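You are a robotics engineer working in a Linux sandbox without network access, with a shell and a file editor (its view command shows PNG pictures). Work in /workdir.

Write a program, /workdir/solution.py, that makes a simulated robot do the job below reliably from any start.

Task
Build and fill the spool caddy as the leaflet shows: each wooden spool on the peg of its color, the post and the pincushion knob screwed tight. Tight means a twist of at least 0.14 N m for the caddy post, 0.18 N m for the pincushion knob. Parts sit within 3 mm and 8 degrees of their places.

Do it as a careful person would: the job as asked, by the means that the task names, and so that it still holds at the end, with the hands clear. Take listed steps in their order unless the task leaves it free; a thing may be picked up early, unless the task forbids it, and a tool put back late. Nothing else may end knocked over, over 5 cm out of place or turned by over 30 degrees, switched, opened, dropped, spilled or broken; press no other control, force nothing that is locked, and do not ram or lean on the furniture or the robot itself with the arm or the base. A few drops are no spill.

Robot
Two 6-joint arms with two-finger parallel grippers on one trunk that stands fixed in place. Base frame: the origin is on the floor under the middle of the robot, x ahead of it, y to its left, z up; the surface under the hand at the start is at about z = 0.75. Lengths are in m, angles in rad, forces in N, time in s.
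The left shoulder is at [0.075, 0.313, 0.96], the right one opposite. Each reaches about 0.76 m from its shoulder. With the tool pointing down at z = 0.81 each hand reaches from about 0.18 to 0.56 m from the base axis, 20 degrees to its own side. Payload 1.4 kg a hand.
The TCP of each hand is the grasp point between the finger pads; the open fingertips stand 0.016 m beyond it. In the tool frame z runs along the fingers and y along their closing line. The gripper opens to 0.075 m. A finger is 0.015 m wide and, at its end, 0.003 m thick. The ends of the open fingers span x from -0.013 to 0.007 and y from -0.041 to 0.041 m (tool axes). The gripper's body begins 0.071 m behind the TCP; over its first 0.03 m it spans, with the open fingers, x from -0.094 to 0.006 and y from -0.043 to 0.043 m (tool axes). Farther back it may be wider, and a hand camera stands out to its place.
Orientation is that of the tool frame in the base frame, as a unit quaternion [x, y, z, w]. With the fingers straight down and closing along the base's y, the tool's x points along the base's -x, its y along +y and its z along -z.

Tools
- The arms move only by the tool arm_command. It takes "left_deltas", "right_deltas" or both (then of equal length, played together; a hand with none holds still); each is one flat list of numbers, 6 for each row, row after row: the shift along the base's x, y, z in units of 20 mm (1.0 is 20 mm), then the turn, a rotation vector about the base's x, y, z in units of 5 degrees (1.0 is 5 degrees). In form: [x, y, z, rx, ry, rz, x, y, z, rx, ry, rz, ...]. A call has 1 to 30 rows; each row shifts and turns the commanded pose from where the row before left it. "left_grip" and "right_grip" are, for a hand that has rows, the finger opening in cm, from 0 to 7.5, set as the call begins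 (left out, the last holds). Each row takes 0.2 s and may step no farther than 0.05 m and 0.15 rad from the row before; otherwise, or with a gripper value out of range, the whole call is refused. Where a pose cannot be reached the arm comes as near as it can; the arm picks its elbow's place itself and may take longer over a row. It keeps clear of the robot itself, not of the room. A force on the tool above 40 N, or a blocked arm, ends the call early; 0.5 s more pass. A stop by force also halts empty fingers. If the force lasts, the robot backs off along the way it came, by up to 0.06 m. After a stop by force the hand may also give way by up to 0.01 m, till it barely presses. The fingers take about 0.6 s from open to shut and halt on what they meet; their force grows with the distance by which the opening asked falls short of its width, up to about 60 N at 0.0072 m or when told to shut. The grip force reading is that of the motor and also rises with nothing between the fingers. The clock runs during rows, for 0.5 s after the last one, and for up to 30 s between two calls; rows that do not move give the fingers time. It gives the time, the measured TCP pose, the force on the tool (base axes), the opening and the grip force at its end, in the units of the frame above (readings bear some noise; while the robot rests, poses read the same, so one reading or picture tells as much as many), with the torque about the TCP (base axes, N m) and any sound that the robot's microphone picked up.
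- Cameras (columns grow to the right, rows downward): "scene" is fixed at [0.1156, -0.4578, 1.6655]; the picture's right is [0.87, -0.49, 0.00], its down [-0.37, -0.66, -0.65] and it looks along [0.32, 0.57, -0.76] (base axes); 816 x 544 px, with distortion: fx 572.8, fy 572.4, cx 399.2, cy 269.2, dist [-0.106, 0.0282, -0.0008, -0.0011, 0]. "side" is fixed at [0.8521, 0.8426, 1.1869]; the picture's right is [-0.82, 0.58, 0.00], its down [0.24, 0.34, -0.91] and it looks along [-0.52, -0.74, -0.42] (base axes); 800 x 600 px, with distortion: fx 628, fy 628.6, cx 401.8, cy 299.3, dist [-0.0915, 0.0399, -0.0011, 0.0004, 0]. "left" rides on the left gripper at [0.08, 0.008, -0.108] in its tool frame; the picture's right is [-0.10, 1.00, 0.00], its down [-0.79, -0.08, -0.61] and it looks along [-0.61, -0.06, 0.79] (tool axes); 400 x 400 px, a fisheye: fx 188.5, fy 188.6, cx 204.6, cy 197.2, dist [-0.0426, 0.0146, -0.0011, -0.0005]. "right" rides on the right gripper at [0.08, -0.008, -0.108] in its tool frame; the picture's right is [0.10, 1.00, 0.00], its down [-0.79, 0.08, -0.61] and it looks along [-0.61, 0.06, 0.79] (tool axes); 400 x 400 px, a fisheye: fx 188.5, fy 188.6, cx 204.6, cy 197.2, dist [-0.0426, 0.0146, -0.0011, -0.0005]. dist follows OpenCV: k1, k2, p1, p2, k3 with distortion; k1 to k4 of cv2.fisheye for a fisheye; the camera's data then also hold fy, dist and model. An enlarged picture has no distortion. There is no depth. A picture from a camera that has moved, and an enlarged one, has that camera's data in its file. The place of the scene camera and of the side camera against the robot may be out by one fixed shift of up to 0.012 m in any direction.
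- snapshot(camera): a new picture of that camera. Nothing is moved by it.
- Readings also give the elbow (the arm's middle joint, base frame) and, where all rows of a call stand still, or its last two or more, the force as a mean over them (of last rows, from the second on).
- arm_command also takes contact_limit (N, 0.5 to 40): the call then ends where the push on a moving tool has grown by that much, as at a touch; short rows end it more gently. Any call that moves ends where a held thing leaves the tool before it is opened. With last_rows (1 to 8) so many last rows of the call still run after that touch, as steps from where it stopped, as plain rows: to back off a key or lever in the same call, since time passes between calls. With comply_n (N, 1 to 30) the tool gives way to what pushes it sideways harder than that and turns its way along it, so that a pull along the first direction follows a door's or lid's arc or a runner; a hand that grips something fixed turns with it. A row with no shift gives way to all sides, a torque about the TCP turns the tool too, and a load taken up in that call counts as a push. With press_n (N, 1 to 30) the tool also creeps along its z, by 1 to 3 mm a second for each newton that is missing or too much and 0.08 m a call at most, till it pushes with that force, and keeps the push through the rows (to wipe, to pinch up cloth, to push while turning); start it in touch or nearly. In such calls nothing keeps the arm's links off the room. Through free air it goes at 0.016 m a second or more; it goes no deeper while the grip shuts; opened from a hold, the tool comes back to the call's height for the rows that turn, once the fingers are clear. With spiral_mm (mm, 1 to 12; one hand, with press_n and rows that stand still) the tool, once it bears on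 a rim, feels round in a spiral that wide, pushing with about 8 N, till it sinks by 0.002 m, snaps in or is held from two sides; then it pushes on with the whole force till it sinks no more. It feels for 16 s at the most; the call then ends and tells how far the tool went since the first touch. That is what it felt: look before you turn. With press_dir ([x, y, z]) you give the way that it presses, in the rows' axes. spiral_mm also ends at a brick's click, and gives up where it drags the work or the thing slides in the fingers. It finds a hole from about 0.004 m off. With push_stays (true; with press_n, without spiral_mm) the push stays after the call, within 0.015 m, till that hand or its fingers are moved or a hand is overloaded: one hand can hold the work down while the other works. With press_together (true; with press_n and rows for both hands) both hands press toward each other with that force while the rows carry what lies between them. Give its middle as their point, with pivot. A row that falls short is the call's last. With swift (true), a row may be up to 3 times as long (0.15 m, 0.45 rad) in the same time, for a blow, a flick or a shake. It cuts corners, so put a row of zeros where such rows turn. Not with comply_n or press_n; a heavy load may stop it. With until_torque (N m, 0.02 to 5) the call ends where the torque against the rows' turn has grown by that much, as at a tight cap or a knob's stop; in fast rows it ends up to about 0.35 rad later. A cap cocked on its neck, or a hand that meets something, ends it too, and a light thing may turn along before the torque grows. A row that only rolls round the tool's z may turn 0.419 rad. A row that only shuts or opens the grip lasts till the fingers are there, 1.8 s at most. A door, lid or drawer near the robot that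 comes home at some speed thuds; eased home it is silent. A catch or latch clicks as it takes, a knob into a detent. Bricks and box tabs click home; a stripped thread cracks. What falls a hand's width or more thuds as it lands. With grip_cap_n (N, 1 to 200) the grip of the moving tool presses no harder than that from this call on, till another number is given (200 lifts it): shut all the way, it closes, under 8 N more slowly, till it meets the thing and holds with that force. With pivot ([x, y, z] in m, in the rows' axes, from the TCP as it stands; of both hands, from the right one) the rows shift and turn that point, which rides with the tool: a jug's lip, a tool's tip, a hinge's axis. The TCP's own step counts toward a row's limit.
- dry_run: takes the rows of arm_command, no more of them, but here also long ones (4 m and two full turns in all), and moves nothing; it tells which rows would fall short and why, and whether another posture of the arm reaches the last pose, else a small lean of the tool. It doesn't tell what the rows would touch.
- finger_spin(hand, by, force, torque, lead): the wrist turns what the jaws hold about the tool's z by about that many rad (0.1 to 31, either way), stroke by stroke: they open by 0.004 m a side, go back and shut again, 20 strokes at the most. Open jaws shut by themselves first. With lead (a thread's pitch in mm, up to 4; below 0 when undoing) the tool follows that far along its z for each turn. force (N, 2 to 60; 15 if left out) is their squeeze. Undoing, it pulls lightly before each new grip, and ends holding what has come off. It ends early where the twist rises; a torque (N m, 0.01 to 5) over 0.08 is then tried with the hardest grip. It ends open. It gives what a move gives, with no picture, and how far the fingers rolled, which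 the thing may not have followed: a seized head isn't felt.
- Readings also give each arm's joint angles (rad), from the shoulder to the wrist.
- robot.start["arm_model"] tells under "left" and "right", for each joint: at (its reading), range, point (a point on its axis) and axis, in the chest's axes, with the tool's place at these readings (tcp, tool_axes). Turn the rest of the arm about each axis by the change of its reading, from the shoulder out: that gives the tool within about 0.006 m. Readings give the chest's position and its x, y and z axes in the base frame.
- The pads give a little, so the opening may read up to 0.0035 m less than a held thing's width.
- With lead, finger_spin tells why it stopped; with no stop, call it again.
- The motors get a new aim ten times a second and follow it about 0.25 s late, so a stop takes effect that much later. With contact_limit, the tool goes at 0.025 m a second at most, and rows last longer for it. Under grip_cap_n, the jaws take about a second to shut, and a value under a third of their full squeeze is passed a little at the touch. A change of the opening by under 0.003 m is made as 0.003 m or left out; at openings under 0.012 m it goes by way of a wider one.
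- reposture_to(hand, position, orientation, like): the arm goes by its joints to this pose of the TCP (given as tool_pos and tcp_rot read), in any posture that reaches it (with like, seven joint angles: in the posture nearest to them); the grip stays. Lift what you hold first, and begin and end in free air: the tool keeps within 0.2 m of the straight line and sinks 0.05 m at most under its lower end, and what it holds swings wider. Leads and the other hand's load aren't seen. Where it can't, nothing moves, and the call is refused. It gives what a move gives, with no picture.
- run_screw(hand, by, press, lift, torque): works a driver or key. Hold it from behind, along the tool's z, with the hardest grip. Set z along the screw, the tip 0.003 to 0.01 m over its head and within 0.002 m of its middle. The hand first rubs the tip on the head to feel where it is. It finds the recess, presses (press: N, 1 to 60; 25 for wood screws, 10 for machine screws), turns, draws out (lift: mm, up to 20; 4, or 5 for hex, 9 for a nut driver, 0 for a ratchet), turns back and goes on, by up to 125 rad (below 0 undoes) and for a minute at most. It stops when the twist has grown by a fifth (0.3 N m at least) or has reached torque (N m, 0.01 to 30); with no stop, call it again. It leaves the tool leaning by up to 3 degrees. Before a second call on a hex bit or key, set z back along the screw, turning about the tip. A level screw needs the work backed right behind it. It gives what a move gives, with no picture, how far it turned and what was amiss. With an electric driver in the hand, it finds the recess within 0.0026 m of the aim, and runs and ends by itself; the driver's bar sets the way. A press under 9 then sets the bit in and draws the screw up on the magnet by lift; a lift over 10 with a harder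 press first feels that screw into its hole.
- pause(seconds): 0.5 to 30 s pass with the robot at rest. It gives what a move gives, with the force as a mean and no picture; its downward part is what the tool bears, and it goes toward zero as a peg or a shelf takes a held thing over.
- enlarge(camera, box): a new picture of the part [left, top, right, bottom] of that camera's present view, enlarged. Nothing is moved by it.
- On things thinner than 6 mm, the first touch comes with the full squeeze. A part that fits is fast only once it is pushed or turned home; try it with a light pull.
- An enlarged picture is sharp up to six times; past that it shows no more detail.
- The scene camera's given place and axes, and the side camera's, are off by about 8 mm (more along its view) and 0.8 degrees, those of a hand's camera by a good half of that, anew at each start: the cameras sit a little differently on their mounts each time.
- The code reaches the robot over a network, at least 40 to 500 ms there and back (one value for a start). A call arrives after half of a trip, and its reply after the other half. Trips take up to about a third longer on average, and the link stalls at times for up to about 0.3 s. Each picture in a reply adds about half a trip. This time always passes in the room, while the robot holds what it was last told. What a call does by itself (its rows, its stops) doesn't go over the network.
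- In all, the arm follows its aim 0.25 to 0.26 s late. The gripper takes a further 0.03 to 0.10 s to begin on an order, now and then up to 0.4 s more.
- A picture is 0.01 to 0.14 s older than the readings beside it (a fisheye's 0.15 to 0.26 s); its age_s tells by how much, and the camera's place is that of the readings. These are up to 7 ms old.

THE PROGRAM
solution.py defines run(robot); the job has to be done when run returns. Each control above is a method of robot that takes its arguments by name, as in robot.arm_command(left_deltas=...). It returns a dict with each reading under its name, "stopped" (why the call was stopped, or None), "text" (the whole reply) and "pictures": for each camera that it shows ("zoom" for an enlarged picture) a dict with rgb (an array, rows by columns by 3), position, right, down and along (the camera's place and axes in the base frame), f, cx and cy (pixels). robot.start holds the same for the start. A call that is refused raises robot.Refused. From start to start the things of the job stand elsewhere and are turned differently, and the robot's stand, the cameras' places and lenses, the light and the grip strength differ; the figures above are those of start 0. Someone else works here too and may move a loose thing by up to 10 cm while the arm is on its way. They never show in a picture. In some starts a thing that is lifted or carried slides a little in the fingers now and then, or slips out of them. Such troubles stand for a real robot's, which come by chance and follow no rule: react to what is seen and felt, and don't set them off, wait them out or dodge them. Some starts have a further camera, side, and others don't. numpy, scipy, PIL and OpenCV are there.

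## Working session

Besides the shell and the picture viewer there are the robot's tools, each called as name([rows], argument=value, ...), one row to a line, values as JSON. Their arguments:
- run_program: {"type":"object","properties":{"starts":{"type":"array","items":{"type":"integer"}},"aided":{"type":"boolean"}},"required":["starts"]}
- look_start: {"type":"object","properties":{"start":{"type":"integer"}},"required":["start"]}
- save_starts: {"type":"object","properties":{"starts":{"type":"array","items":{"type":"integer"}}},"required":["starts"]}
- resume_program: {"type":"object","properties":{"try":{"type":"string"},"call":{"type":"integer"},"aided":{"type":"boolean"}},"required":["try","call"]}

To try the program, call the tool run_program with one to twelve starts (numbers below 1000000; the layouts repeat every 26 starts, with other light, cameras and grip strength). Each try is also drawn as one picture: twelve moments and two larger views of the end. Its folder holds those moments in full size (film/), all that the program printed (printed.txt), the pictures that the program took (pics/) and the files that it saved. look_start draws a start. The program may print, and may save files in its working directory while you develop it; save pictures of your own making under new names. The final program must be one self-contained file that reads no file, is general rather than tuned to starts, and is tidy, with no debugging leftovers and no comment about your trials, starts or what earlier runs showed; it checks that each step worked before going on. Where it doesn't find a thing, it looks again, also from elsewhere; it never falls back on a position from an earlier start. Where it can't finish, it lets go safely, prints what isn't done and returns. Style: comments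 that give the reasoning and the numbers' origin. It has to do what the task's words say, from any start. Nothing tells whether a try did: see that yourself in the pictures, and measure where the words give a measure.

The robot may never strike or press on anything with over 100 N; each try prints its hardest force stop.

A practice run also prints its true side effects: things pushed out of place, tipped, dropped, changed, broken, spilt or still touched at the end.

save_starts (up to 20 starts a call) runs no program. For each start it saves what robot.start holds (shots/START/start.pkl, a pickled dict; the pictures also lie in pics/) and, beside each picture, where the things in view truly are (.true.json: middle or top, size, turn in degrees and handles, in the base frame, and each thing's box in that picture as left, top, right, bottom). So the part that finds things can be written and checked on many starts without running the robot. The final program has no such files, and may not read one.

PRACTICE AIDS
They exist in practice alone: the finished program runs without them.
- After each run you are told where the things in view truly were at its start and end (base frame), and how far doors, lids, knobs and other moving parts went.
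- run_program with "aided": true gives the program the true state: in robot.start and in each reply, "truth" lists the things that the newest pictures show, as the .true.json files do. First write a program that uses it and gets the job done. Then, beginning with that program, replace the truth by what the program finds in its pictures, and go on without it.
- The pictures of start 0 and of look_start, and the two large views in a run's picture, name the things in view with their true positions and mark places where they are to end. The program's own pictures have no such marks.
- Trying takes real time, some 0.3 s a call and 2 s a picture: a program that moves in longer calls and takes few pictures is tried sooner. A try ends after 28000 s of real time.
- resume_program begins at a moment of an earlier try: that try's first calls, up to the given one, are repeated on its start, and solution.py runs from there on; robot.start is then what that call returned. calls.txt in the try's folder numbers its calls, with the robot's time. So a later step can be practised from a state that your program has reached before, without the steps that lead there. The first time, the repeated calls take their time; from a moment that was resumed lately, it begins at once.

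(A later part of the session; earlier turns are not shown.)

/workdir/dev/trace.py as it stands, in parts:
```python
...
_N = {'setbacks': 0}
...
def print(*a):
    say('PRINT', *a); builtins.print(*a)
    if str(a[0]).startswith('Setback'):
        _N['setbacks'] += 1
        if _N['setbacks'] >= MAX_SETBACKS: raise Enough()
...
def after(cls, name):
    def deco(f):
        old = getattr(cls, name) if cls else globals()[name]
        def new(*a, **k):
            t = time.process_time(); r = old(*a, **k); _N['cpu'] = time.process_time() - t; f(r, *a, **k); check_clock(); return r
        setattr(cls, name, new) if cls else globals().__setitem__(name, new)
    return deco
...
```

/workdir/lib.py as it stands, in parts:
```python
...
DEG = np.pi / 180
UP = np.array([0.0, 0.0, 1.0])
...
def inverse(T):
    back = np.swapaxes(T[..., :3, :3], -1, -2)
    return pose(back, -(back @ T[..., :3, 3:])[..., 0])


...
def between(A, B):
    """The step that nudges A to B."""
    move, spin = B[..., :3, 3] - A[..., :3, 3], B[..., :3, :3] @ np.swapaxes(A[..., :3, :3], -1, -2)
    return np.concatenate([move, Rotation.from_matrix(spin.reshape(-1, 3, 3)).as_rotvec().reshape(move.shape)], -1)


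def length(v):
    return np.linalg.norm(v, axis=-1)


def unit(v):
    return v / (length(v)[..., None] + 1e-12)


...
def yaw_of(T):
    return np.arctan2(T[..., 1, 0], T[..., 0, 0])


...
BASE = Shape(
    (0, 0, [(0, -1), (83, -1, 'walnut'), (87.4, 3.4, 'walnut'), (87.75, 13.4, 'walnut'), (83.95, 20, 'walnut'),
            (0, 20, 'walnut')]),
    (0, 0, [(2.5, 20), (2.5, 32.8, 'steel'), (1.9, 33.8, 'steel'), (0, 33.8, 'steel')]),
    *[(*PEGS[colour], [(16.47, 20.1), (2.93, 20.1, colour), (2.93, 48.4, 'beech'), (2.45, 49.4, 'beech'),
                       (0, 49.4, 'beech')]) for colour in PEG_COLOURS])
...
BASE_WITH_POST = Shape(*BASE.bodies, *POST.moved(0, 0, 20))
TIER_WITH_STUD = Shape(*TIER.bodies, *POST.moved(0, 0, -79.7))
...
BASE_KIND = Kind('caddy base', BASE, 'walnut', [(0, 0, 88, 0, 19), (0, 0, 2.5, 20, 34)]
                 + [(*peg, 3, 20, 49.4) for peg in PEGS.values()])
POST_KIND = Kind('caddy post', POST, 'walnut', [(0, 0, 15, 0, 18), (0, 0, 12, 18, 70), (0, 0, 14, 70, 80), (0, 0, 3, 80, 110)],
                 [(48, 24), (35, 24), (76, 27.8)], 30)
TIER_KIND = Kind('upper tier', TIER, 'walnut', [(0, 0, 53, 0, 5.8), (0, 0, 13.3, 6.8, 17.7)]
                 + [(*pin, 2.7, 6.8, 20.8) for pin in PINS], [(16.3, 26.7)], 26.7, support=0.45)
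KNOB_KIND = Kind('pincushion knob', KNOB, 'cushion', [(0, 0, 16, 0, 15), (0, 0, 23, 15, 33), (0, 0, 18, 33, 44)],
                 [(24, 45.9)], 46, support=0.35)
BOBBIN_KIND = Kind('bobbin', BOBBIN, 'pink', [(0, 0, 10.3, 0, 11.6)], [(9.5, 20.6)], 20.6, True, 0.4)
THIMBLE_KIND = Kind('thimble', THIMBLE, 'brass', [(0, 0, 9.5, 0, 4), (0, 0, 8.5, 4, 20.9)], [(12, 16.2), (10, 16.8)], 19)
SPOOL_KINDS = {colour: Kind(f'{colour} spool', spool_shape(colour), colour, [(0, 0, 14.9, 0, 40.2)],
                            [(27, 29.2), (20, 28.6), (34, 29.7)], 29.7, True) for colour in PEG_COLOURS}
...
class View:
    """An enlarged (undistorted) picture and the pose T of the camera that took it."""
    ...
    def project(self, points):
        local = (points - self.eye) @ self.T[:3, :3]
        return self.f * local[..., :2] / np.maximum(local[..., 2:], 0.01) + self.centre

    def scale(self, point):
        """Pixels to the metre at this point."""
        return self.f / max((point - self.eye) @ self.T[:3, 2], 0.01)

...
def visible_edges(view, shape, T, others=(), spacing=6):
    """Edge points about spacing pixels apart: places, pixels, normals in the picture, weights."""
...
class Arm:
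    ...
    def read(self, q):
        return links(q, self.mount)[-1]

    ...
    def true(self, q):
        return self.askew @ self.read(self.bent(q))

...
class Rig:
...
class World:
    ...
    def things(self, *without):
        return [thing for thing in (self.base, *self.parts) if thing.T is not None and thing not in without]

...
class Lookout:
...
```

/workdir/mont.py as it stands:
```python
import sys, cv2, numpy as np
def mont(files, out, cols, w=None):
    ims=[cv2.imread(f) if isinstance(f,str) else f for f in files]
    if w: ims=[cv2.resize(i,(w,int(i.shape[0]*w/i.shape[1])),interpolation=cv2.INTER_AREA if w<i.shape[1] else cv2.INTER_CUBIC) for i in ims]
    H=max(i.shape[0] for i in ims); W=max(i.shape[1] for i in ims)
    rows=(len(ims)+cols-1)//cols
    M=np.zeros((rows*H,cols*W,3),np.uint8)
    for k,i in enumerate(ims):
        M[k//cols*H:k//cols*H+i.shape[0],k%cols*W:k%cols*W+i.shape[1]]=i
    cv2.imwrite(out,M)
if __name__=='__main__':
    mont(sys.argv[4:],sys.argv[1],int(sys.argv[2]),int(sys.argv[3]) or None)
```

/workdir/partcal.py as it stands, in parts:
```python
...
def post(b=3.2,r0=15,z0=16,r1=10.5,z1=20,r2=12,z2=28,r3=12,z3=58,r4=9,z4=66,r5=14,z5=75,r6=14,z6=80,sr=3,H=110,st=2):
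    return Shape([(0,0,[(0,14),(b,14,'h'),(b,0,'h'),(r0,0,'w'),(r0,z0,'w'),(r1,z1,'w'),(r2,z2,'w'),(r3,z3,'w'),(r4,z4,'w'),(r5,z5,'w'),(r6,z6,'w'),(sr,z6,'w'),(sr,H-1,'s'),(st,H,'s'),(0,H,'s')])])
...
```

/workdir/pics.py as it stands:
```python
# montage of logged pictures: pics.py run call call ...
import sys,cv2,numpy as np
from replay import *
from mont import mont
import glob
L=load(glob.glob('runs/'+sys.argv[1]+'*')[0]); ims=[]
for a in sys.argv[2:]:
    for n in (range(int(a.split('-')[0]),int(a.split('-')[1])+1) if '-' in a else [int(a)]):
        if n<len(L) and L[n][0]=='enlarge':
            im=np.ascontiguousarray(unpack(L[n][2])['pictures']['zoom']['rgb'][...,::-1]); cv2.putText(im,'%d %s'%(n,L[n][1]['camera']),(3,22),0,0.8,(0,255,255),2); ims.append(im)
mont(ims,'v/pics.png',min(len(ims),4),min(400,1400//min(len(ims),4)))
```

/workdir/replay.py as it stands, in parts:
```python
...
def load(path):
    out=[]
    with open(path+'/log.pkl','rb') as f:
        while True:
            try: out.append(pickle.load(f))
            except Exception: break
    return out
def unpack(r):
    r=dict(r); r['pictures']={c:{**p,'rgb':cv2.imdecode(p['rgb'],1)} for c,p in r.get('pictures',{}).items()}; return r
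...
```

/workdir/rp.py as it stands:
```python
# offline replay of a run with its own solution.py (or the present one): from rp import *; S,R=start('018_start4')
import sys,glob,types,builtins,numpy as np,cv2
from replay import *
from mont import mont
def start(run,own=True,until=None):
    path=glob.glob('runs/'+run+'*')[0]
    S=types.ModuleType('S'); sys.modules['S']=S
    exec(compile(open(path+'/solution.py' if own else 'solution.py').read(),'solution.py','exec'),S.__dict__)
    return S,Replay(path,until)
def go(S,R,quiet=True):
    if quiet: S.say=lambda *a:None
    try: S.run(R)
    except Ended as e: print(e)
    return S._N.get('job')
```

```bash
cd /workdir && cat > dump.py <<'EOF'
# replays runs and stores every gauge (views + poses), jog and arrival: dump.py run start...
import sys,pickle
from rp import *
run=sys.argv[1]
for n in sys.argv[2:]:
    S,R=start(f'{run}_start{n}/'); E=[]; cur=[]
    S.MAX_CLOCK=1e9
    @S.after(S.Lookout,'look')
    def _(v,s,name,points): cur.append((R.n-1,name,v))
    old=S.Lookout.gauge
    def gauge(s,arm,part,seat,held=None):
        cur.clear(); w=s.world; host0=seat.host.T.copy(); others=[(t.kind.name,t.T.copy()) for t in w.things(part,seat.host)]
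        r=old(s,arm,part,seat,held)
        E.append(dict(what='gauge',n=R.n,part=part.kind.name,arm=arm.name,q=arm.q,way=arm.way,tool=arm.tool,held0=held,held=r[1],T=r[0],host=seat.host.T.copy(),host0=host0,seatT=seat.T,peg=seat.peg,tight=w.post.tight,others=others,lag=arm.lag.copy(),
             views=[(k,name,v.T.copy(),v.f,v.centre,np.packbits(v.covered>0.5)) for k,name,v in cur]))
        return r
    S.Lookout.gauge=gauge
    oj=S.Rig.jog
    def jog(s,arm,change,rows=1):
        q,way,lag=arm.q,arm.way,arm.lag.copy(); r=oj(s,arm,change,rows)
        E.append(dict(what='jog',n=R.n,arm=arm.name,q0=q,way0=way,q=arm.q,way=arm.way,change=change,lag=lag,got=r,tool=arm.tool,rows=rows,play=arm.play,force=arm.force)); return r
    S.Rig.jog=jog
    oa=S.Rig.arrive
    def arrive(s,arm,q,before=(),grip=None):
        lag=arm.lag.copy(); oa(s,arm,q,before,grip)
        E.append(dict(what='arrive',n=R.n,arm=arm.name,goal=q,now=arm.now,way=arm.way,lag=lag,err=S.between(arm.true(q),arm.tool),long=len(before)))
    S.Rig.arrive=arrive
    @S.after(S.Job,'enter')
    def _(r,s,grasp,tip): E.append(dict(what='enter',n=R.n,ok=r,tip=tip,held=grasp.held,arm=grasp.arm.name))
    S.builtins=types.SimpleNamespace(print=lambda *a:None)
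    go(S,R)
    pickle.dump(E,open(f'runs/{run}_start{n}/events.pkl','wb')); print(n,len(E),R.n,flush=True)
EOF
cat replay.py; export OMP_NUM_THREADS=1; (python3 dump.py 024 0 3 5 8 2 15 > /tmp/o1 2>&1 &  python3 dump.py 024 4 13 7 11 12 1 > /tmp/o2 2>&1 &) ; sleep 1; ./sy 024 1 90 200; ./sy 024 12 370 620 | grep -v "gauge\|held"
```

```text
import pickle, cv2, numpy as np
def load(path):
    out=[]
    with open(path+'/log.pkl','rb') as f:
        while True:
            try: out.append(pickle.load(f))
            except Exception: break
    return out
def unpack(r):
    r=dict(r); r['pictures']={c:{**p,'rgb':cv2.imdecode(p['rgb'],1)} for c,p in r.get('pictures',{}).items()}; return r
class Ended(BaseException): pass
class Replay:
    offline=True
    class Refused(Exception): pass
    def __init__(s,path,until=None):
        s.log=load(path); s.start=unpack(s.log[0][2]); s.n=1; s.until=until or len(s.log); s.truth={t['name'] + (str(t['centre']) if 'bobbin' in t['name'] else ''):t for t in s.start.get('truth',[])}; s.clock=0
    def __getattr__(s,name):
        if name.startswith('__'): raise AttributeError(name)
        def f(**k):
            if s.n>=s.until: raise Ended('end of log at %d'%s.n)
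            n,kk,r=s.log[s.n]
            if n!=name: raise Ended('call %d: log has %s, program calls %s'%(s.n,n,name))
            s.n+=1
            if 'refused' in r: raise s.Refused(r['refused'])
            for t in r.get('truth',[]): s.truth[t['name'] + (str(t['centre']) if 'bobbin' in t['name'] else '')]=t
            s.clock=r.get('clock',s.clock)
            return unpack(r)
        return f
[142 97] search None False post err [0 1 0] t91; green err [1 1 0] t0; yellow err [1 0 0] t0; orange err [0 0 0] t0; red err [1 -1
[142 97] plan post [361 305 764] t91 left cost 0.68 seat pitch -25 open 44 q [0.07 0.95 -0.12 1.15 -0.05 -0.14]
[148 172] hover [-1.14 0.22 0.49] [360 305 765] t90 ok
[149 176] down err [0.79 1.29 15.39] F [-1.6 0.4 10.2]
[149 176] PRINT Setback: the hand does not get down to the caddy post.
[166 182] plan post [360 305 765] t90 left cost 1.00 seat pitch -25 open 44 q [0.07 0.95 -0.11 1.14 -0.05 -0.14]
[172 194] hover [0.07 -0.06 -0.07] [360 305 765] t90 ok
[173 198] down err [-1.86 0.26 16.93] F [-3.7 -0.2 10.8]
[173 198] PRINT Setback: the hand does not get down to the caddy post.
[190 204] plan post [360 305 765] t90 left cost 1.21 seat pitch -25 open 44 q [0.07 0.95 -0.11 1.14 -0.05 -0.14]
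[196 215] hover [-0.17 -0.11 0.04] [360 305 765] t90 ok
[197 220] down err [0.1 0.47 16.37] F [-2.2 0.3 9.9]
[197 220] PRINT Setback: the hand does not get down to the caddy post.
[371 627] stroke 110 2.00 caddy 4.7 off [-8.41 -4.7] [-180.0, 107.0, 1.0, 90.0]
[377 643] stroke 110 2.00 caddy -0.0 off [-1.07 -1.08] [-180.0, 107.0, 1.0, -18.0]
[382 656] stroke 110 2.00 caddy 7.0 off [-8.95 -5.22] [173.0, 99.0, -6.0, -128.0]
[388 672] stroke 110 2.00 caddy 0.3 off [-3.2 -0.59] [173.0, 99.0, -6.0, 122.0]
[393 686] stroke 110 2.00 caddy 5.2 off [-9.78 -4.1] [168.0, 94.0, -11.0, 13.0]
[399 702] stroke 110 2.00 caddy 0.0 off [-2.98 -1.13] [168.0, 94.0, -11.0, -96.0]
[404 715] stroke 110 2.00 caddy 5.0 off [-9.24 -6.89] [163.0, 89.0, -17.0, 154.0]
[410 731] stroke 110 2.00 caddy 0.2 off [-1.05 -1.46] [162.0, 89.0, -17.0, 46.0]
[415 745] stroke 110 2.00 caddy 4.9 off [-5.92 -7.04] [158.0, 84.0, -22.0, -63.0]
[421 761] stroke 110 2.00 caddy -0.1 off [-2.52 -1.88] [158.0, 84.0, -22.0, -172.0]
[426 775] stroke 110 2.00 caddy 4.5 off [-8.23 -4.63] [153.0, 79.0, -26.0, 78.0]
[432 790] stroke 110 0.00 caddy 0.1 off [-2.91 -0.07] [153.0, 79.0, -26.0, -32.0]
[437 804] stroke 110 2.00 caddy 3.2 off [-6.08 -5.53] [150.0, 76.0, -30.0, -142.0]
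[443 819] stroke 110 0.00 caddy -0.0 off [-2.67 -0.84] [150.0, 76.0, -30.0, 107.0]
[448 833] stroke 110 2.00 caddy 3.5 off [-6.37 -5.88] [146.0, 73.0, -34.0, -3.0]
[454 848] stroke 110 0.00 caddy 1.1 off [-3.2 -2.67] [145.0, 72.0, -35.0, -113.0]
[459 863] stroke 110 2.00 caddy 75.8 off [-1.08 12.26] [70.0, -4.0, -110.0, 140.0]
[464 866] inspect [-0.03 -0.63 0.36] lean [0.14 0.27 0.] ++++ sup
[464 866] plan bobbin [696 250 765] t0 left cost 2.05 seat pitch 50 open 35 q [-0.01 1.08 -0.38 0.03 -0.31 0.24]
[469 875] hover [-1.49 1.25 0.] [695 252 765] t0 ok
[470 879] down err [2.09 1.01 -1.21] F [-0.9 0.3 2.3]
[471 880] PRINT Setback: the fingers missed the bobbin.
[491 886] search None False orange err [-1 -1 0] t0; red err [-3 2 0] t0; white err [-2 -1 0] t0; purple err [-3 0 0] t0; blue err
[491 886] plan bobbin [712 250 765] t0 left cost 2.42 seat pitch 50 open 35 q [-0.15 1.19 -0.61 0.19 0.32 -0.32]
[495 900] hover [-3.17 -0.65 0.] [709 250 765] t0 ok
[496 903] down err [2.79 -1.72 3.41] F [-0.9 1. 3.]
[497 904] PRINT Setback: the fingers missed the bobbin.
[517 911] search None False orange err [-1 -1 0] t0; red err [-3 2 0] t0; white err [-2 -1 0] t0; purple err [-3 0 0] t0; blue err
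[517 911] plan bobbin [728 251 765] t0 left cost 2.04 seat pitch 56 open 35 q [-0.08 1.15 -0.43 -0.12 0.02 -0.03]
[520 925] hover [-5.01 0.52 0.] [723 252 765] t0 ok
[521 928] down err [-0.27 0.2 1.59] F [0.9 1.2 3.2]
[522 929] PRINT Setback: the fingers missed the bobbin.
[542 936] search None False orange err [-1 -1 0] t0; red err [-3 2 0] t0; white err [-2 0 0] t0; purple err [-3 0 0] t0; blue err 
[542 936] plan bobbin [731 251 765] t0 left cost 2.44 seat pitch 50 open 35 q [-0.01 1.26 -0.74 0.21 -0.31 0.24]
[545 950] hover [-4.46 2.05 0.] [727 253 765] t0 ok
[546 953] down err [1.38 -0.34 3.1] F [1.6 1.4 2.4]
[547 954] PRINT Setback: the fingers missed the bobbin.
[567 961] search None False orange err [-1 -1 0] t0; red err [-3 2 0] t0; white err [-2 -1 0] t0; purple err [-3 0 0] t0; blue err
[567 961] plan bobbin [734 250 765] t0 left cost 2.34 seat pitch 52 open 35 q [-0.08 1.22 -0.62 0.08 0.01 -0.03]
[570 974] hover [-4.36 0.85 0.] [730 251 765] t0 ok
[571 978] down err [-0.71 0.07 0.38] F [-1. 0.5 3.3]
[572 979] PRINT Setback: the fingers missed the bobbin.
[583 986] plan bobbin [696 96 765] t0 left cost 2.02 seat pitch 50 open 35 q [-0.36 1.23 -0.69 0.2 0.22 -0.23]
[587 998] hover [0.24 -4.25 0.] [696 92 765] t0 ok
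[588 1001] down err [1.48 0.36 3.27] F [-0.6 0.1 3.1]
[589 1002] PRINT Setback: the fingers missed the bobbin.
```

```bash
cd /workdir && ls runs/024_start1/film; cat > /tmp/a4.py <<'EOF'
import sys; sys.path.insert(0,'/workdir')
import cv2,numpy as np,glob
f=sorted(glob.glob('/workdir/runs/024_start1/film/*')); ims=[cv2.imread(x) for x in f]; print([i.shape for i in ims])
im=cv2.imread('/workdir/runs/024_start1/film.png'); print(im.shape); h=im.shape[0]
cv2.imwrite('/workdir/v/a.png',im[int(h*0.55):])
EOF
python3 /tmp/a4.py; ./sy 024 3 330 470 150 | tail -32
```

```text
00_0s.png
01_23s.png
02_50s.png
03_75s.png
04_103s.png
05_122s.png
06_155s.png
07_182s.png
08_227s.png
09_272s.png
10_338s.png
11_396s.png
[(400, 640, 3), (400, 640, 3), (400, 640, 3), (400, 640, 3), (400, 640, 3), (400, 640, 3), (400, 640, 3), (400, 640, 3), (400, 640, 3), (400, 640, 3), (400, 640, 3), (400, 640, 3)]
(1000, 1280, 3)
[331 511] gauge [1.42 0.08 33.06] lean [-0.19 0.35 0.] ++ sup 0.79
[336 520] enter BLOCKED 236:1.9@2 256:2.1@5 6:0.4@5 2:0.7@4 2:0.5@4
[339 522] gauge [-2.02 -1.96 33.37] lean [-0.79 1.27 0.] ++ sup 0.73
[342 524] gauge [0.73 1.31 35.06] lean [0.13 0.17 0.] ++ sup 0.79
[351 539] enter BLOCKED 36:6.5@21 36:0.9@10 36:5.9@23 3:2.3@17 36:0.7@15 3:6.9@30 36:0.3@19 2:0.9@3 2:1.2@4
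[352 541] PRINT Setback: the white spool does not go onto its peg.
[356 544] held [-0.36 -0.02 0.52] swing 0.4 open 27.9/20.2 sup 0.58
[358 554] down err [-0.18 0.3 2.94] F [1.2 1.6 4.1]
[375 563] plan white [360 120 770] t0 left cost 0.60 seat pitch 40 open 44 q [-0.54 0.28 0.98 -0.44 0. -0.07]
[379 577] hover [-0.54 0.73 0.] [359 121 770] t0 ok
[380 581] down err [0.79 0.08 2.79] F [0.3 1.6 4.1]
[383 584] held [1.18 -0.09 -2.37] swing 0.6 open 27.9/20.2 sup 0.66
[385 591] held [-0.52 -0.11 0.77] swing 1.0 open 27.9/20.2 sup 0.57
[387 591] gauge [3.55 1.39 48.09] lean [0.7 -1.33 0.] ++ sup 0.78
[390 595] gauge [0.86 -0.98 37.03] lean [0.27 0.5 0.] ++ sup 0.81
[397 606] enter BLOCKED 36:1.0@9 36:2.0@14 3:1.4@12 5:1.7@14 5:0.3@17 2:0.9@0 2:1.0@1
[400 609] gauge [1.28 3.55 38.43] lean [0.28 0.96 0.] ++ sup 0.82
[407 620] enter BLOCKED 6:1.6@10 36:2.9@17 36:1.2@17 36:0.8@17 6:0.2@17 2:1.4@1 2:2.0@1
[410 623] gauge [3.6 2.89 39.13] lean [-3.76 -0.17 0.] ++ sup 0.80
[413 626] gauge [0.53 0.75 35.35] lean [-0.23 1.43 0.] ++ sup 0.76
[419 636] enter OK 6:1.1@9 6:1.6@10 6:1.1@11 36:0.4@14 6:0.5@15 2:2.9@-9
[421 639] PRINT Setback: the white spool sticks on its peg.
[425 642] held [0.11 0.19 -0.16] swing 0.5 open 27.9/20.2 sup 0.50
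[428 652] PRINT Setback: the left arm was stopped: stopped in row 4 (left hand): the force on the tool passed its limit at 46 N (the readings are from
[440 669] down err [32.18 2.59 21.97] F [3.3 8.6 10.4]
[454 679] GONE tier [485 -105 769] t0
```

View /workdir/v/a.png

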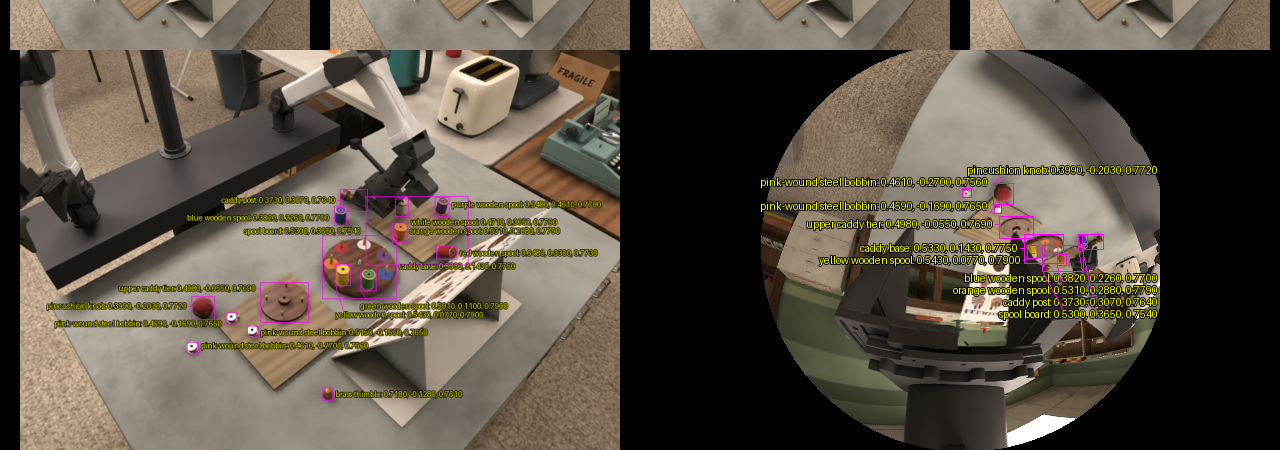

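```bash
cd /workdir && sleep 420; cat /tmp/o1 /tmp/o2
```

```text
Traceback (most recent call last):
  File "/workdir/dump.py", line 6, in <module>
    S,R=start(f'{run}_start{n}/'); E=[]; cur=[]
        ~~~~~^^^^^^^^^^^^^^^^^^^^
  File "/workdir/rp.py", line 8, in start
    exec(compile(open(path+'/solution.py' if own else 'solution.py').read(),'solution.py','exec'),S.__dict__)
                 ~~~~^^^^^^^^^^^^^^^^^^^^^^^^^^^^^^^^^^^^^^^^^^^^^^^
NotADirectoryError: [Errno 20] Not a directory: 'runs/024_start0/state_8.pkl/solution.py'
Traceback (most recent call last):
  File "/workdir/dump.py", line 6, in <module>
    S,R=start(f'{run}_start{n}/'); E=[]; cur=[]
        ~~~~~^^^^^^^^^^^^^^^^^^^^
  File "/workdir/rp.py", line 8, in start
    exec(compile(open(path+'/solution.py' if own else 'solution.py').read(),'solution.py','exec'),S.__dict__)
                 ~~~~^^^^^^^^^^^^^^^^^^^^^^^^^^^^^^^^^^^^^^^^^^^^^^^
NotADirectoryError: [Errno 20] Not a directory: 'runs/024_start4/state_8.pkl/solution.py'
```

```bash
cd /workdir && sed -i "s|path=glob.glob('runs/'+run+'\*')\[0\]|path='runs/'+run|" rp.py && sed -i "s|start(f'{run}_start{n}/')|start(f'{run}_start{n}')|" dump.py && sed -i "s|L=load(glob.glob('runs/'+sys.argv\[1\]+'\*')\[0\])|L=load('runs/'+sys.argv[1])|" pics.py && python3 - <<'EOF'
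s=open('/workdir/dump.py').read()
s=s.replace("err=S.between(arm.true(q),arm.tool),long=len(before)))","err=S.between(arm.true(q),arm.tool),long=len(before),tool=arm.tool,opening=arm.opening,force=arm.force,things=[(t.kind.name,t.T.copy()) for t in (S._N['job'].world.things())]))")
s=s.replace("    S.builtins=","""    om=S.Rig.move
    def move(s,arm,goals=None,grip=None,settle=2):
        om(s,arm,goals,grip,settle); w=S._N['job'].world
        E.append(dict(what='move',n=R.n,arm=arm.name,tool=arm.tool,goal=arm.true(arm.goal),q=arm.q,qgoal=arm.goal,way=arm.way,force=arm.force,opening=arm.opening,base=w.base.T))
    S.Rig.move=move
    S.builtins=""")
open('/workdir/dump.py','w').write(s)
EOF
export OMP_NUM_THREADS=1; (python3 dump.py 024 0 3 8 5 2 15 > /tmp/o1 2>&1 &  python3 dump.py 024 1 13 12 4 7 11 > /tmp/o2 2>&1 &) ; sleep 100; cat /tmp/o1 /tmp/o2; python3 pics.py 024_start0 361-363 365-367 309-310
```

```text
Still running in the background as job /tmp/bash_jobs.1000/17b726487d2d (pid 6319).
```

View /workdir/v/pics.png

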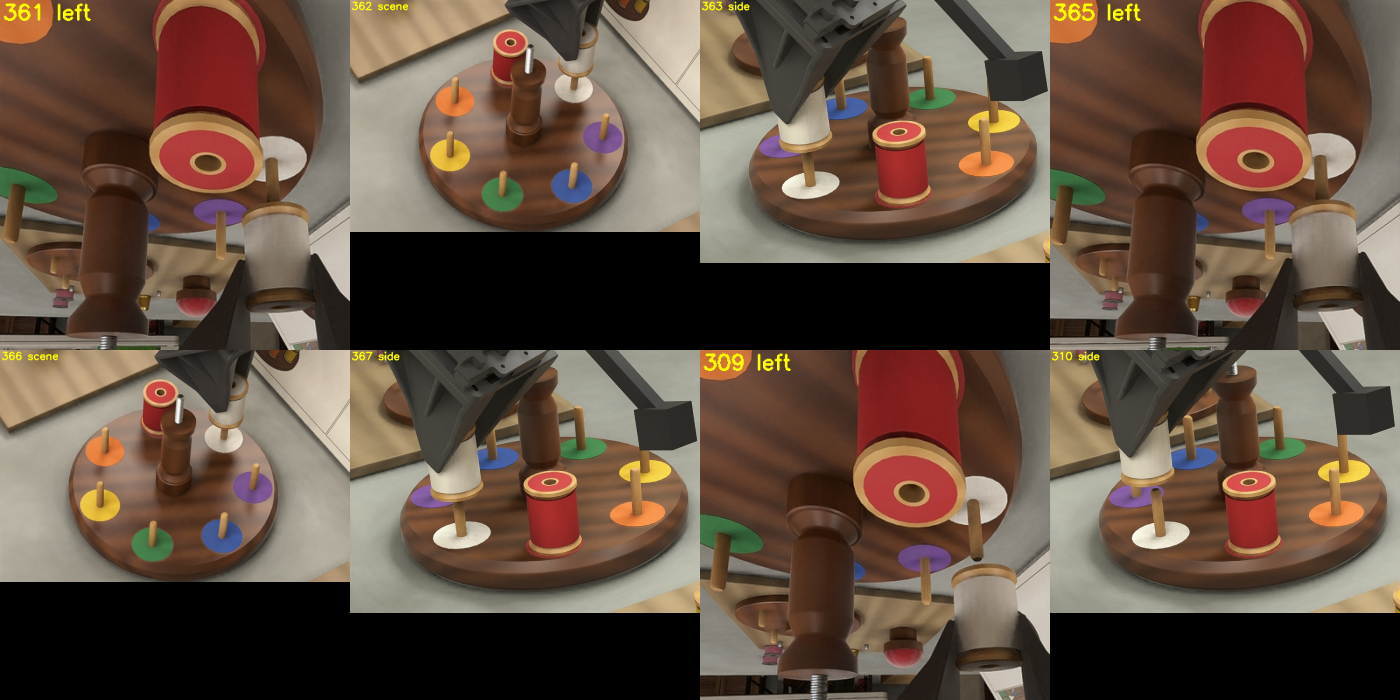

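```bash
cd /workdir; cat /tmp/o1 /tmp/o2; ps aux | grep python | cut -c1-150 | head; free -m | head -2; cat /tmp/bash_jobs.1000/17b726487d2d/stderr
```

```text
agent     6359  0.0  0.0   4320  2640 ?        S    06:57   0:00 grep python
               total        used        free      shared  buff/cache   available
Mem:            3984        1279        2531          13         398        2705
```

```bash
cd /workdir && pkill -f dump.py; python3 - <<'EOF'
s=open('/workdir/dump.py').read()
s=s.replace("def _(v,s,name,points): cur.append((R.n-1,name,v))","def _(v,s,name,points): cur.append((R.n-1,name,v)); del cur[:-4]")
open('/workdir/dump.py','w').write(s)
EOF
export OMP_NUM_THREADS=1; nohup sh -c 'for n in 0 3 8 5 2 15; do python3 dump.py 024 $n; done' > /tmp/o1 2>&1 & 
cd /workdir; OMP_NUM_THREADS=1 nohup sh -c 'for n in 1 13 12 4 7 11; do python3 dump.py 024 $n; done' > /tmp/o2 2>&1 &
sleep 45; free -m | head -2; ps aux | grep dump.py | awk '{print $3,$6,$10}'
```

```text
               total        used        free      shared  buff/cache   available
Mem:            3984        1270        2342          13         596        2714
0.0 4236 0:00
0.0 4192 0:00
97.8 520424 0:44
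98.3 551324 0:44
0.0 2696 0:00
```

View /workdir/v/pics.png

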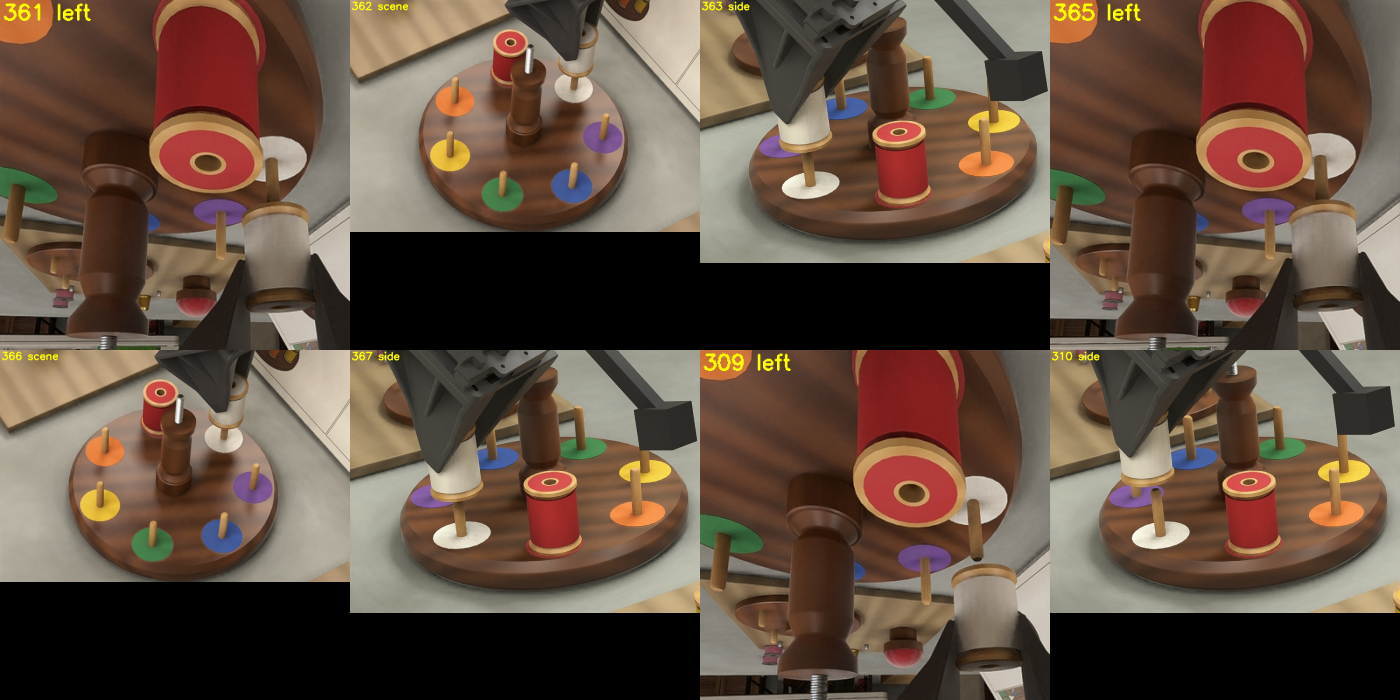

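```bash
cd /workdir && cat > ev.py <<'EOF'
# access to dumped events: E=events('024',0); views_of('024',0,e)
import pickle,numpy as np,cv2
from lib import *
import lib
from replay import load,unpack
from mont import mont
np.set_printoptions(precision=2,suppress=True,linewidth=200)
KINDS={k.name:k for k in [BASE_KIND,POST_KIND,TIER_KIND,KNOB_KIND,BOBBIN_KIND,THIMBLE_KIND,*SPOOL_KINDS.values()]}
def events(run,n): return pickle.load(open(f'runs/{run}_start{n}/events.pkl','rb'))
_L={}
def views_of(run,n,e):
    if (run,n) not in _L: _L.clear(); _L[run,n]=load(f'runs/{run}_start{n}')
    out=[]
    for k,name,T,f,c,cov in e['views']:
        v=View(unpack(_L[run,n][k][2])['pictures']['zoom'],T); v.covered=np.unpackbits(cov)[:v.covered.size].reshape(v.covered.shape).astype(np.float32); v.name=name; out.append(v)
    return out
def host_shape(e): return TIER_WITH_STUD if e['part'].split()[-1] in('knob','bobbin','thimble') else BASE_WITH_POST if e['tight'] else BASE
def crop(view,items,centre,r,size=330):
    c=view.project(centre); h=r*view.scale(centre); k=size/(2*h); M=np.array([[k,0,size/2-k*c[0]],[0,k,size/2-k*c[1]]])
    im=cv2.warpAffine(view.rgb[...,::-1],M,(size,size),flags=cv2.INTER_CUBIC)
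    for shape,T in items:
        for u in visible_edges(view,shape,T,[i for i in items if i[1] is not T],3)[1]:
            cv2.circle(im,tuple(np.round((M@np.r_[u,1])*16).astype(int).tolist()),12,(255,255,0),-1,cv2.LINE_AA,4)
    return im
EOF
sleep 150; cat /tmp/o1 /tmp/o2
```

```text
0 537 811
1 126 366
```

```bash
cd /workdir && cat > /tmp/a5.py <<'EOF'
import sys; sys.path.insert(0,'/workdir')
from ev import *
E=events('024',0); G=[e for e in E if e['what']=='gauge' and e['part'].startswith('white')]
ims=[]
for e in [g for g in G if g['n'] in (326,368,416)]:
    seat=e['host']@e['seatT']; 
    for v in views_of('024',0,e):
        ims.append(crop(v,[(host_shape(e),e['host0']),(KINDS[e['part']].shape,e['host0']@inverse(e['host'])@e['T'])],(e['host0']@e['seatT'])[:3,3]+0.035*UP,0.042,350)); print(v.name,v.rgb.shape,v.scale(seat[:3,3])/1000)
mont(ims,'v/a.png',4,350)
# tip by the arm's reckoning, gauge after gauge
for e in G[:22]:
    tip=(e['tool']@e['held'])[:3,3]+((e['host']@e['seatT'])[:3,3]+e['peg']*UP-e['T'][:3,3]); print(e['n'],len(e['views']),(tip*1000).round(1),'host',(e['host'][:2,3]*1000).round(1),round(yaw_of(e['host'])/DEG,1),'lag',(e['lag']*1000).round())
EOF
python3 /tmp/a5.py
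```

```text
left (400, 400, 3) 2.419930771841676
scene (542, 816, 3) 2.7154590280985658
side (602, 800, 3) 3.9078049098677243
left (400, 400, 3) 2.465793997468977
scene (542, 816, 3) 2.7132559723836907
side (602, 800, 3) 3.9058359605199717
left (400, 400, 3) 2.3067427214301572
side (602, 800, 3) 3.90725046844127
308 2 [579.7 113.5 798.8] host [516.7  93.5] 159.2 lag [14. 15. 21. 20. 17. 24.]
311 2 [580.  113.4 798.9] host [517.   93.4] 159.1 lag [13. 18. 19. 17. 15. 23.]
322 3 [580.  113.5 799. ] host [517.   93.5] 159.1 lag [13. 18. 16. 18. 16. 22.]
326 3 [580.  113.6 798.9] host [517.   93.6] 159.1 lag [13. 16. 20. 20. 18. 21.]
339 3 [580.2 113.6 798.8] host [517.2  93.5] 159.1 lag [12. 14. 24. 22. 16. 24.]
343 3 [580.5 113.3 799.2] host [517.5  93.3] 159.1 lag [12. 11. 22. 19. 15. 24.]
347 3 [580.3 113.4 799.4] host [517.4  93.4] 159.1 lag [11.  9. 19. 15. 14. 23.]
351 3 [580.6 113.4 799.3] host [517.7  93.3] 159.1 lag [13.  5. 22. 16. 15. 23.]
360 3 [580.1 113.6 799.3] host [517.2  93.5] 159.1 lag [12.  4. 21. 15. 15. 24.]
364 3 [580.5 113.6 800.1] host [517.6  93.5] 159.1 lag [13.  2. 23. 18. 16. 24.]
368 3 [580.4 113.2 800.1] host [517.4  93.2] 159.0 lag [13.  2. 24. 21. 15. 22.]
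372 3 [580.4 113.4 799.9] host [517.5  93.4] 159.1 lag [13.  2. 27. 21. 16. 24.]
376 3 [580.6 113.2 799.7] host [517.7  93.2] 159.1 lag [13.  2. 24. 19. 15. 23.]
413 2 [580.  113.  798.9] host [517.   93.1] 159.1 lag [15. 12. 20. 13. 14. 22.]
416 2 [579.7 113.  798. ] host [516.5  93.1] 159.1 lag [13. 14. 22. 17. 13. 22.]
426 2 [579.8 113.3 799. ] host [516.8  93.3] 159.2 lag [13. 12. 20. 18. 12. 27.]
437 2 [580.1 113.1 799.1] host [517.1  93.1] 159.1 lag [12. 11. 22. 19. 15. 24.]
440 2 [580.1 113.1 799.1] host [517.1  93.2] 159.1 lag [13.  7. 23. 20. 15. 23.]
443 2 [580.  113.2 799.7] host [517.1  93.3] 159.1 lag [13.  3. 24. 21. 15. 25.]
446 2 [580.2 113.2 799.8] host [517.3  93.3] 159.1 lag [13.  2. 25. 20. 12. 23.]
449 2 [580.1 113.3 800.1] host [517.2  93.3] 159.1 lag [12.  2. 25. 20. 11. 23.]
485 3 [580.3 113.1 798.7] host [517.2  93. ] 159.1 lag [15. 12. 21. 15. 15. 23.]
```

View /workdir/v/a.png

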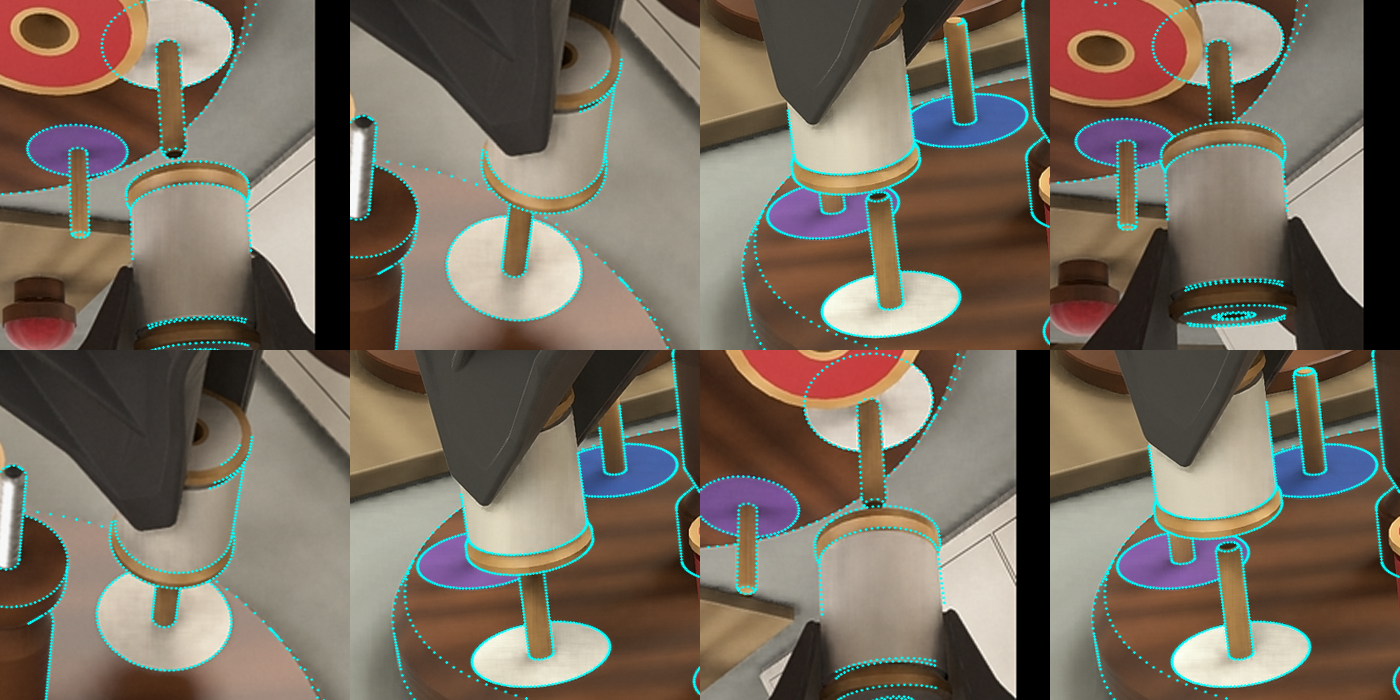

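```bash
cd /workdir && cat /tmp/o1 /tmp/o2; cat > /tmp/a6.py <<'EOF'
import sys; sys.path.insert(0,'/workdir')
from ev import *
np.set_printoptions(precision=1,suppress=True,linewidth=200)
for n in sys.argv[1:]:
    E=events('024',n); last=None
    for i,e in enumerate(E):
        if e['what']=='gauge': g=e
        if e['what']=='enter':
            J=[]; k=i-1
            while E[k]['what']=='jog': J.insert(0,E[k]); k-=1
            D=[j for j in J if j['rows']==3]; pre=([g]+J)[len(J)-len(D)]
            mount=np.array([0.06,0.3 if e['arm']=='left' else -0.3,0.96]); r=unit((e['tip']-mount)*[1,1,0]); t=np.cross(UP,r); sl=(0.96-e['tip'][2])/(length((e['tip']-mount)[:2])-0.02)
            def m(x):
                off=(x['tool']@e['held'])[:3,3]-e['tip']; return np.array([off@r-off[2]*sl,off@t,off[2]])*1000
            print(n,e['n'],g['part'][:5],e['arm'][0],'OK' if e['ok'] else 'xx',len(g['views']),'ways',''.join('=' if a==b else str(j+1) for j,(a,b) in enumerate(zip(pre['way'],g['way']))),m(pre),m(D[0]),'dq',((D[0]['q']-D[0]['q0'])*1000).round().astype(int),'sl %.2f'%sl)
EOF
python3 /tmp/a6.py 0 13
```

```text
0 537 811
1 126 366
0 165 caddy l OK 4 ways ====== [-0.1 -0.6  7.6] [ 1.8  0.9 -4.2] dq [ -1  30   2 -16   8   0] sl 0.37
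0 286 red s l OK 4 ways ===4== [0.2 0.1 8. ] [ 1.6  2.4 -3.6] dq [  2  29   0 -11   2   6] sl 0.33
0 318 white l xx 2 ways ====5= [-0.3  0.7 11.8] [1.3 0.9 0.4] dq [ 0 24 -4 -1  0  4] sl 0.30
0 335 white l xx 3 ways ====5= [-0.   0.1  9.3] [0.8 0.2 0.4] dq [ 1 18 -1 -2 -3  4] sl 0.30
0 356 white l xx 3 ways ====5= [-0.   0.3  6.4] [ 0.8  0.8 -0.1] dq [ 1 13 -1 -1 -3 10] sl 0.30
0 423 white l xx 2 ways ====5= [-0.3  0.5 13.5] [0.7 0.7 0.6] dq [ 0 23  3 -6  0  5] sl 0.30
0 434 white l xx 2 ways ====5= [0.3 0.1 8.9] [0.7 0.  0.3] dq [ 0 16  0 -1  0  3] sl 0.30
0 497 white l xx 3 ways ====5= [ 0.1  0.6 12.3] [0.9 0.3 0.3] dq [ 1 26 -6  5 -4  8] sl 0.30
0 503 white l xx 3 ways ====== [-0.4  0.4  3.7] [-0.6  1.5 -1. ] dq [ 3  9  1  1 -2  4] sl 0.30
0 575 white l xx 2 ways ====5= [-0.6  0.3 10.6] [-0.2  0.4 -0. ] dq [ 0 21 -2  2  0  6] sl 0.30
0 587 white l xx 2 ways ====5= [-0.1  0.6  8.5] [0.9 0.5 0.1] dq [ 1 18 -2 -2 -2  1] sl 0.30
0 647 white l xx 3 ways ====5= [-0.4  0.7  6.9] [ 0.6  0.9 -0. ] dq [ 0 14 -1 -2 -1  9] sl 0.30
0 667 white l xx 3 ways ====5= [ 0.   0.4 13.8] [1.6 0.6 0.1] dq [ 0 29 -5  1  2  8] sl 0.30
0 736 upper r OK 2 ways ==3==6 [-0.5  0.1  7.1] [-0.4 -0.1 -8.1] dq [ 1 24  4 -4 -3  0] sl 0.14
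0 764 pincu r OK 2 ways =====6 [ 0.2 -0.  12.3] [-0.  -0.1 -5.1] dq [ 0 27  4 -2  2 -1] sl 0.14
0 803 pincu l OK 2 ways ====== [-0.3  0.   6.7] [ 0.1  2.8 -5.7] dq [ 7 28 -1  0 -5  5] sl 0.17Traceback (most recent call last):
  File "/tmp/a6.py", line 5, in <module>
    E=events('024',n); last=None
  File "/workdir/ev.py", line 9, in events
    def events(run,n): return pickle.load(open(f'runs/{run}_start{n}/events.pkl','rb'))
                                          ~~~~^^^^^^^^^^^^^^^^^^^^^^^^^^^^^^^^^^^^^^^^
FileNotFoundError: [Errno 2] No such file or directory: 'runs/024_start13/events.pkl'
```

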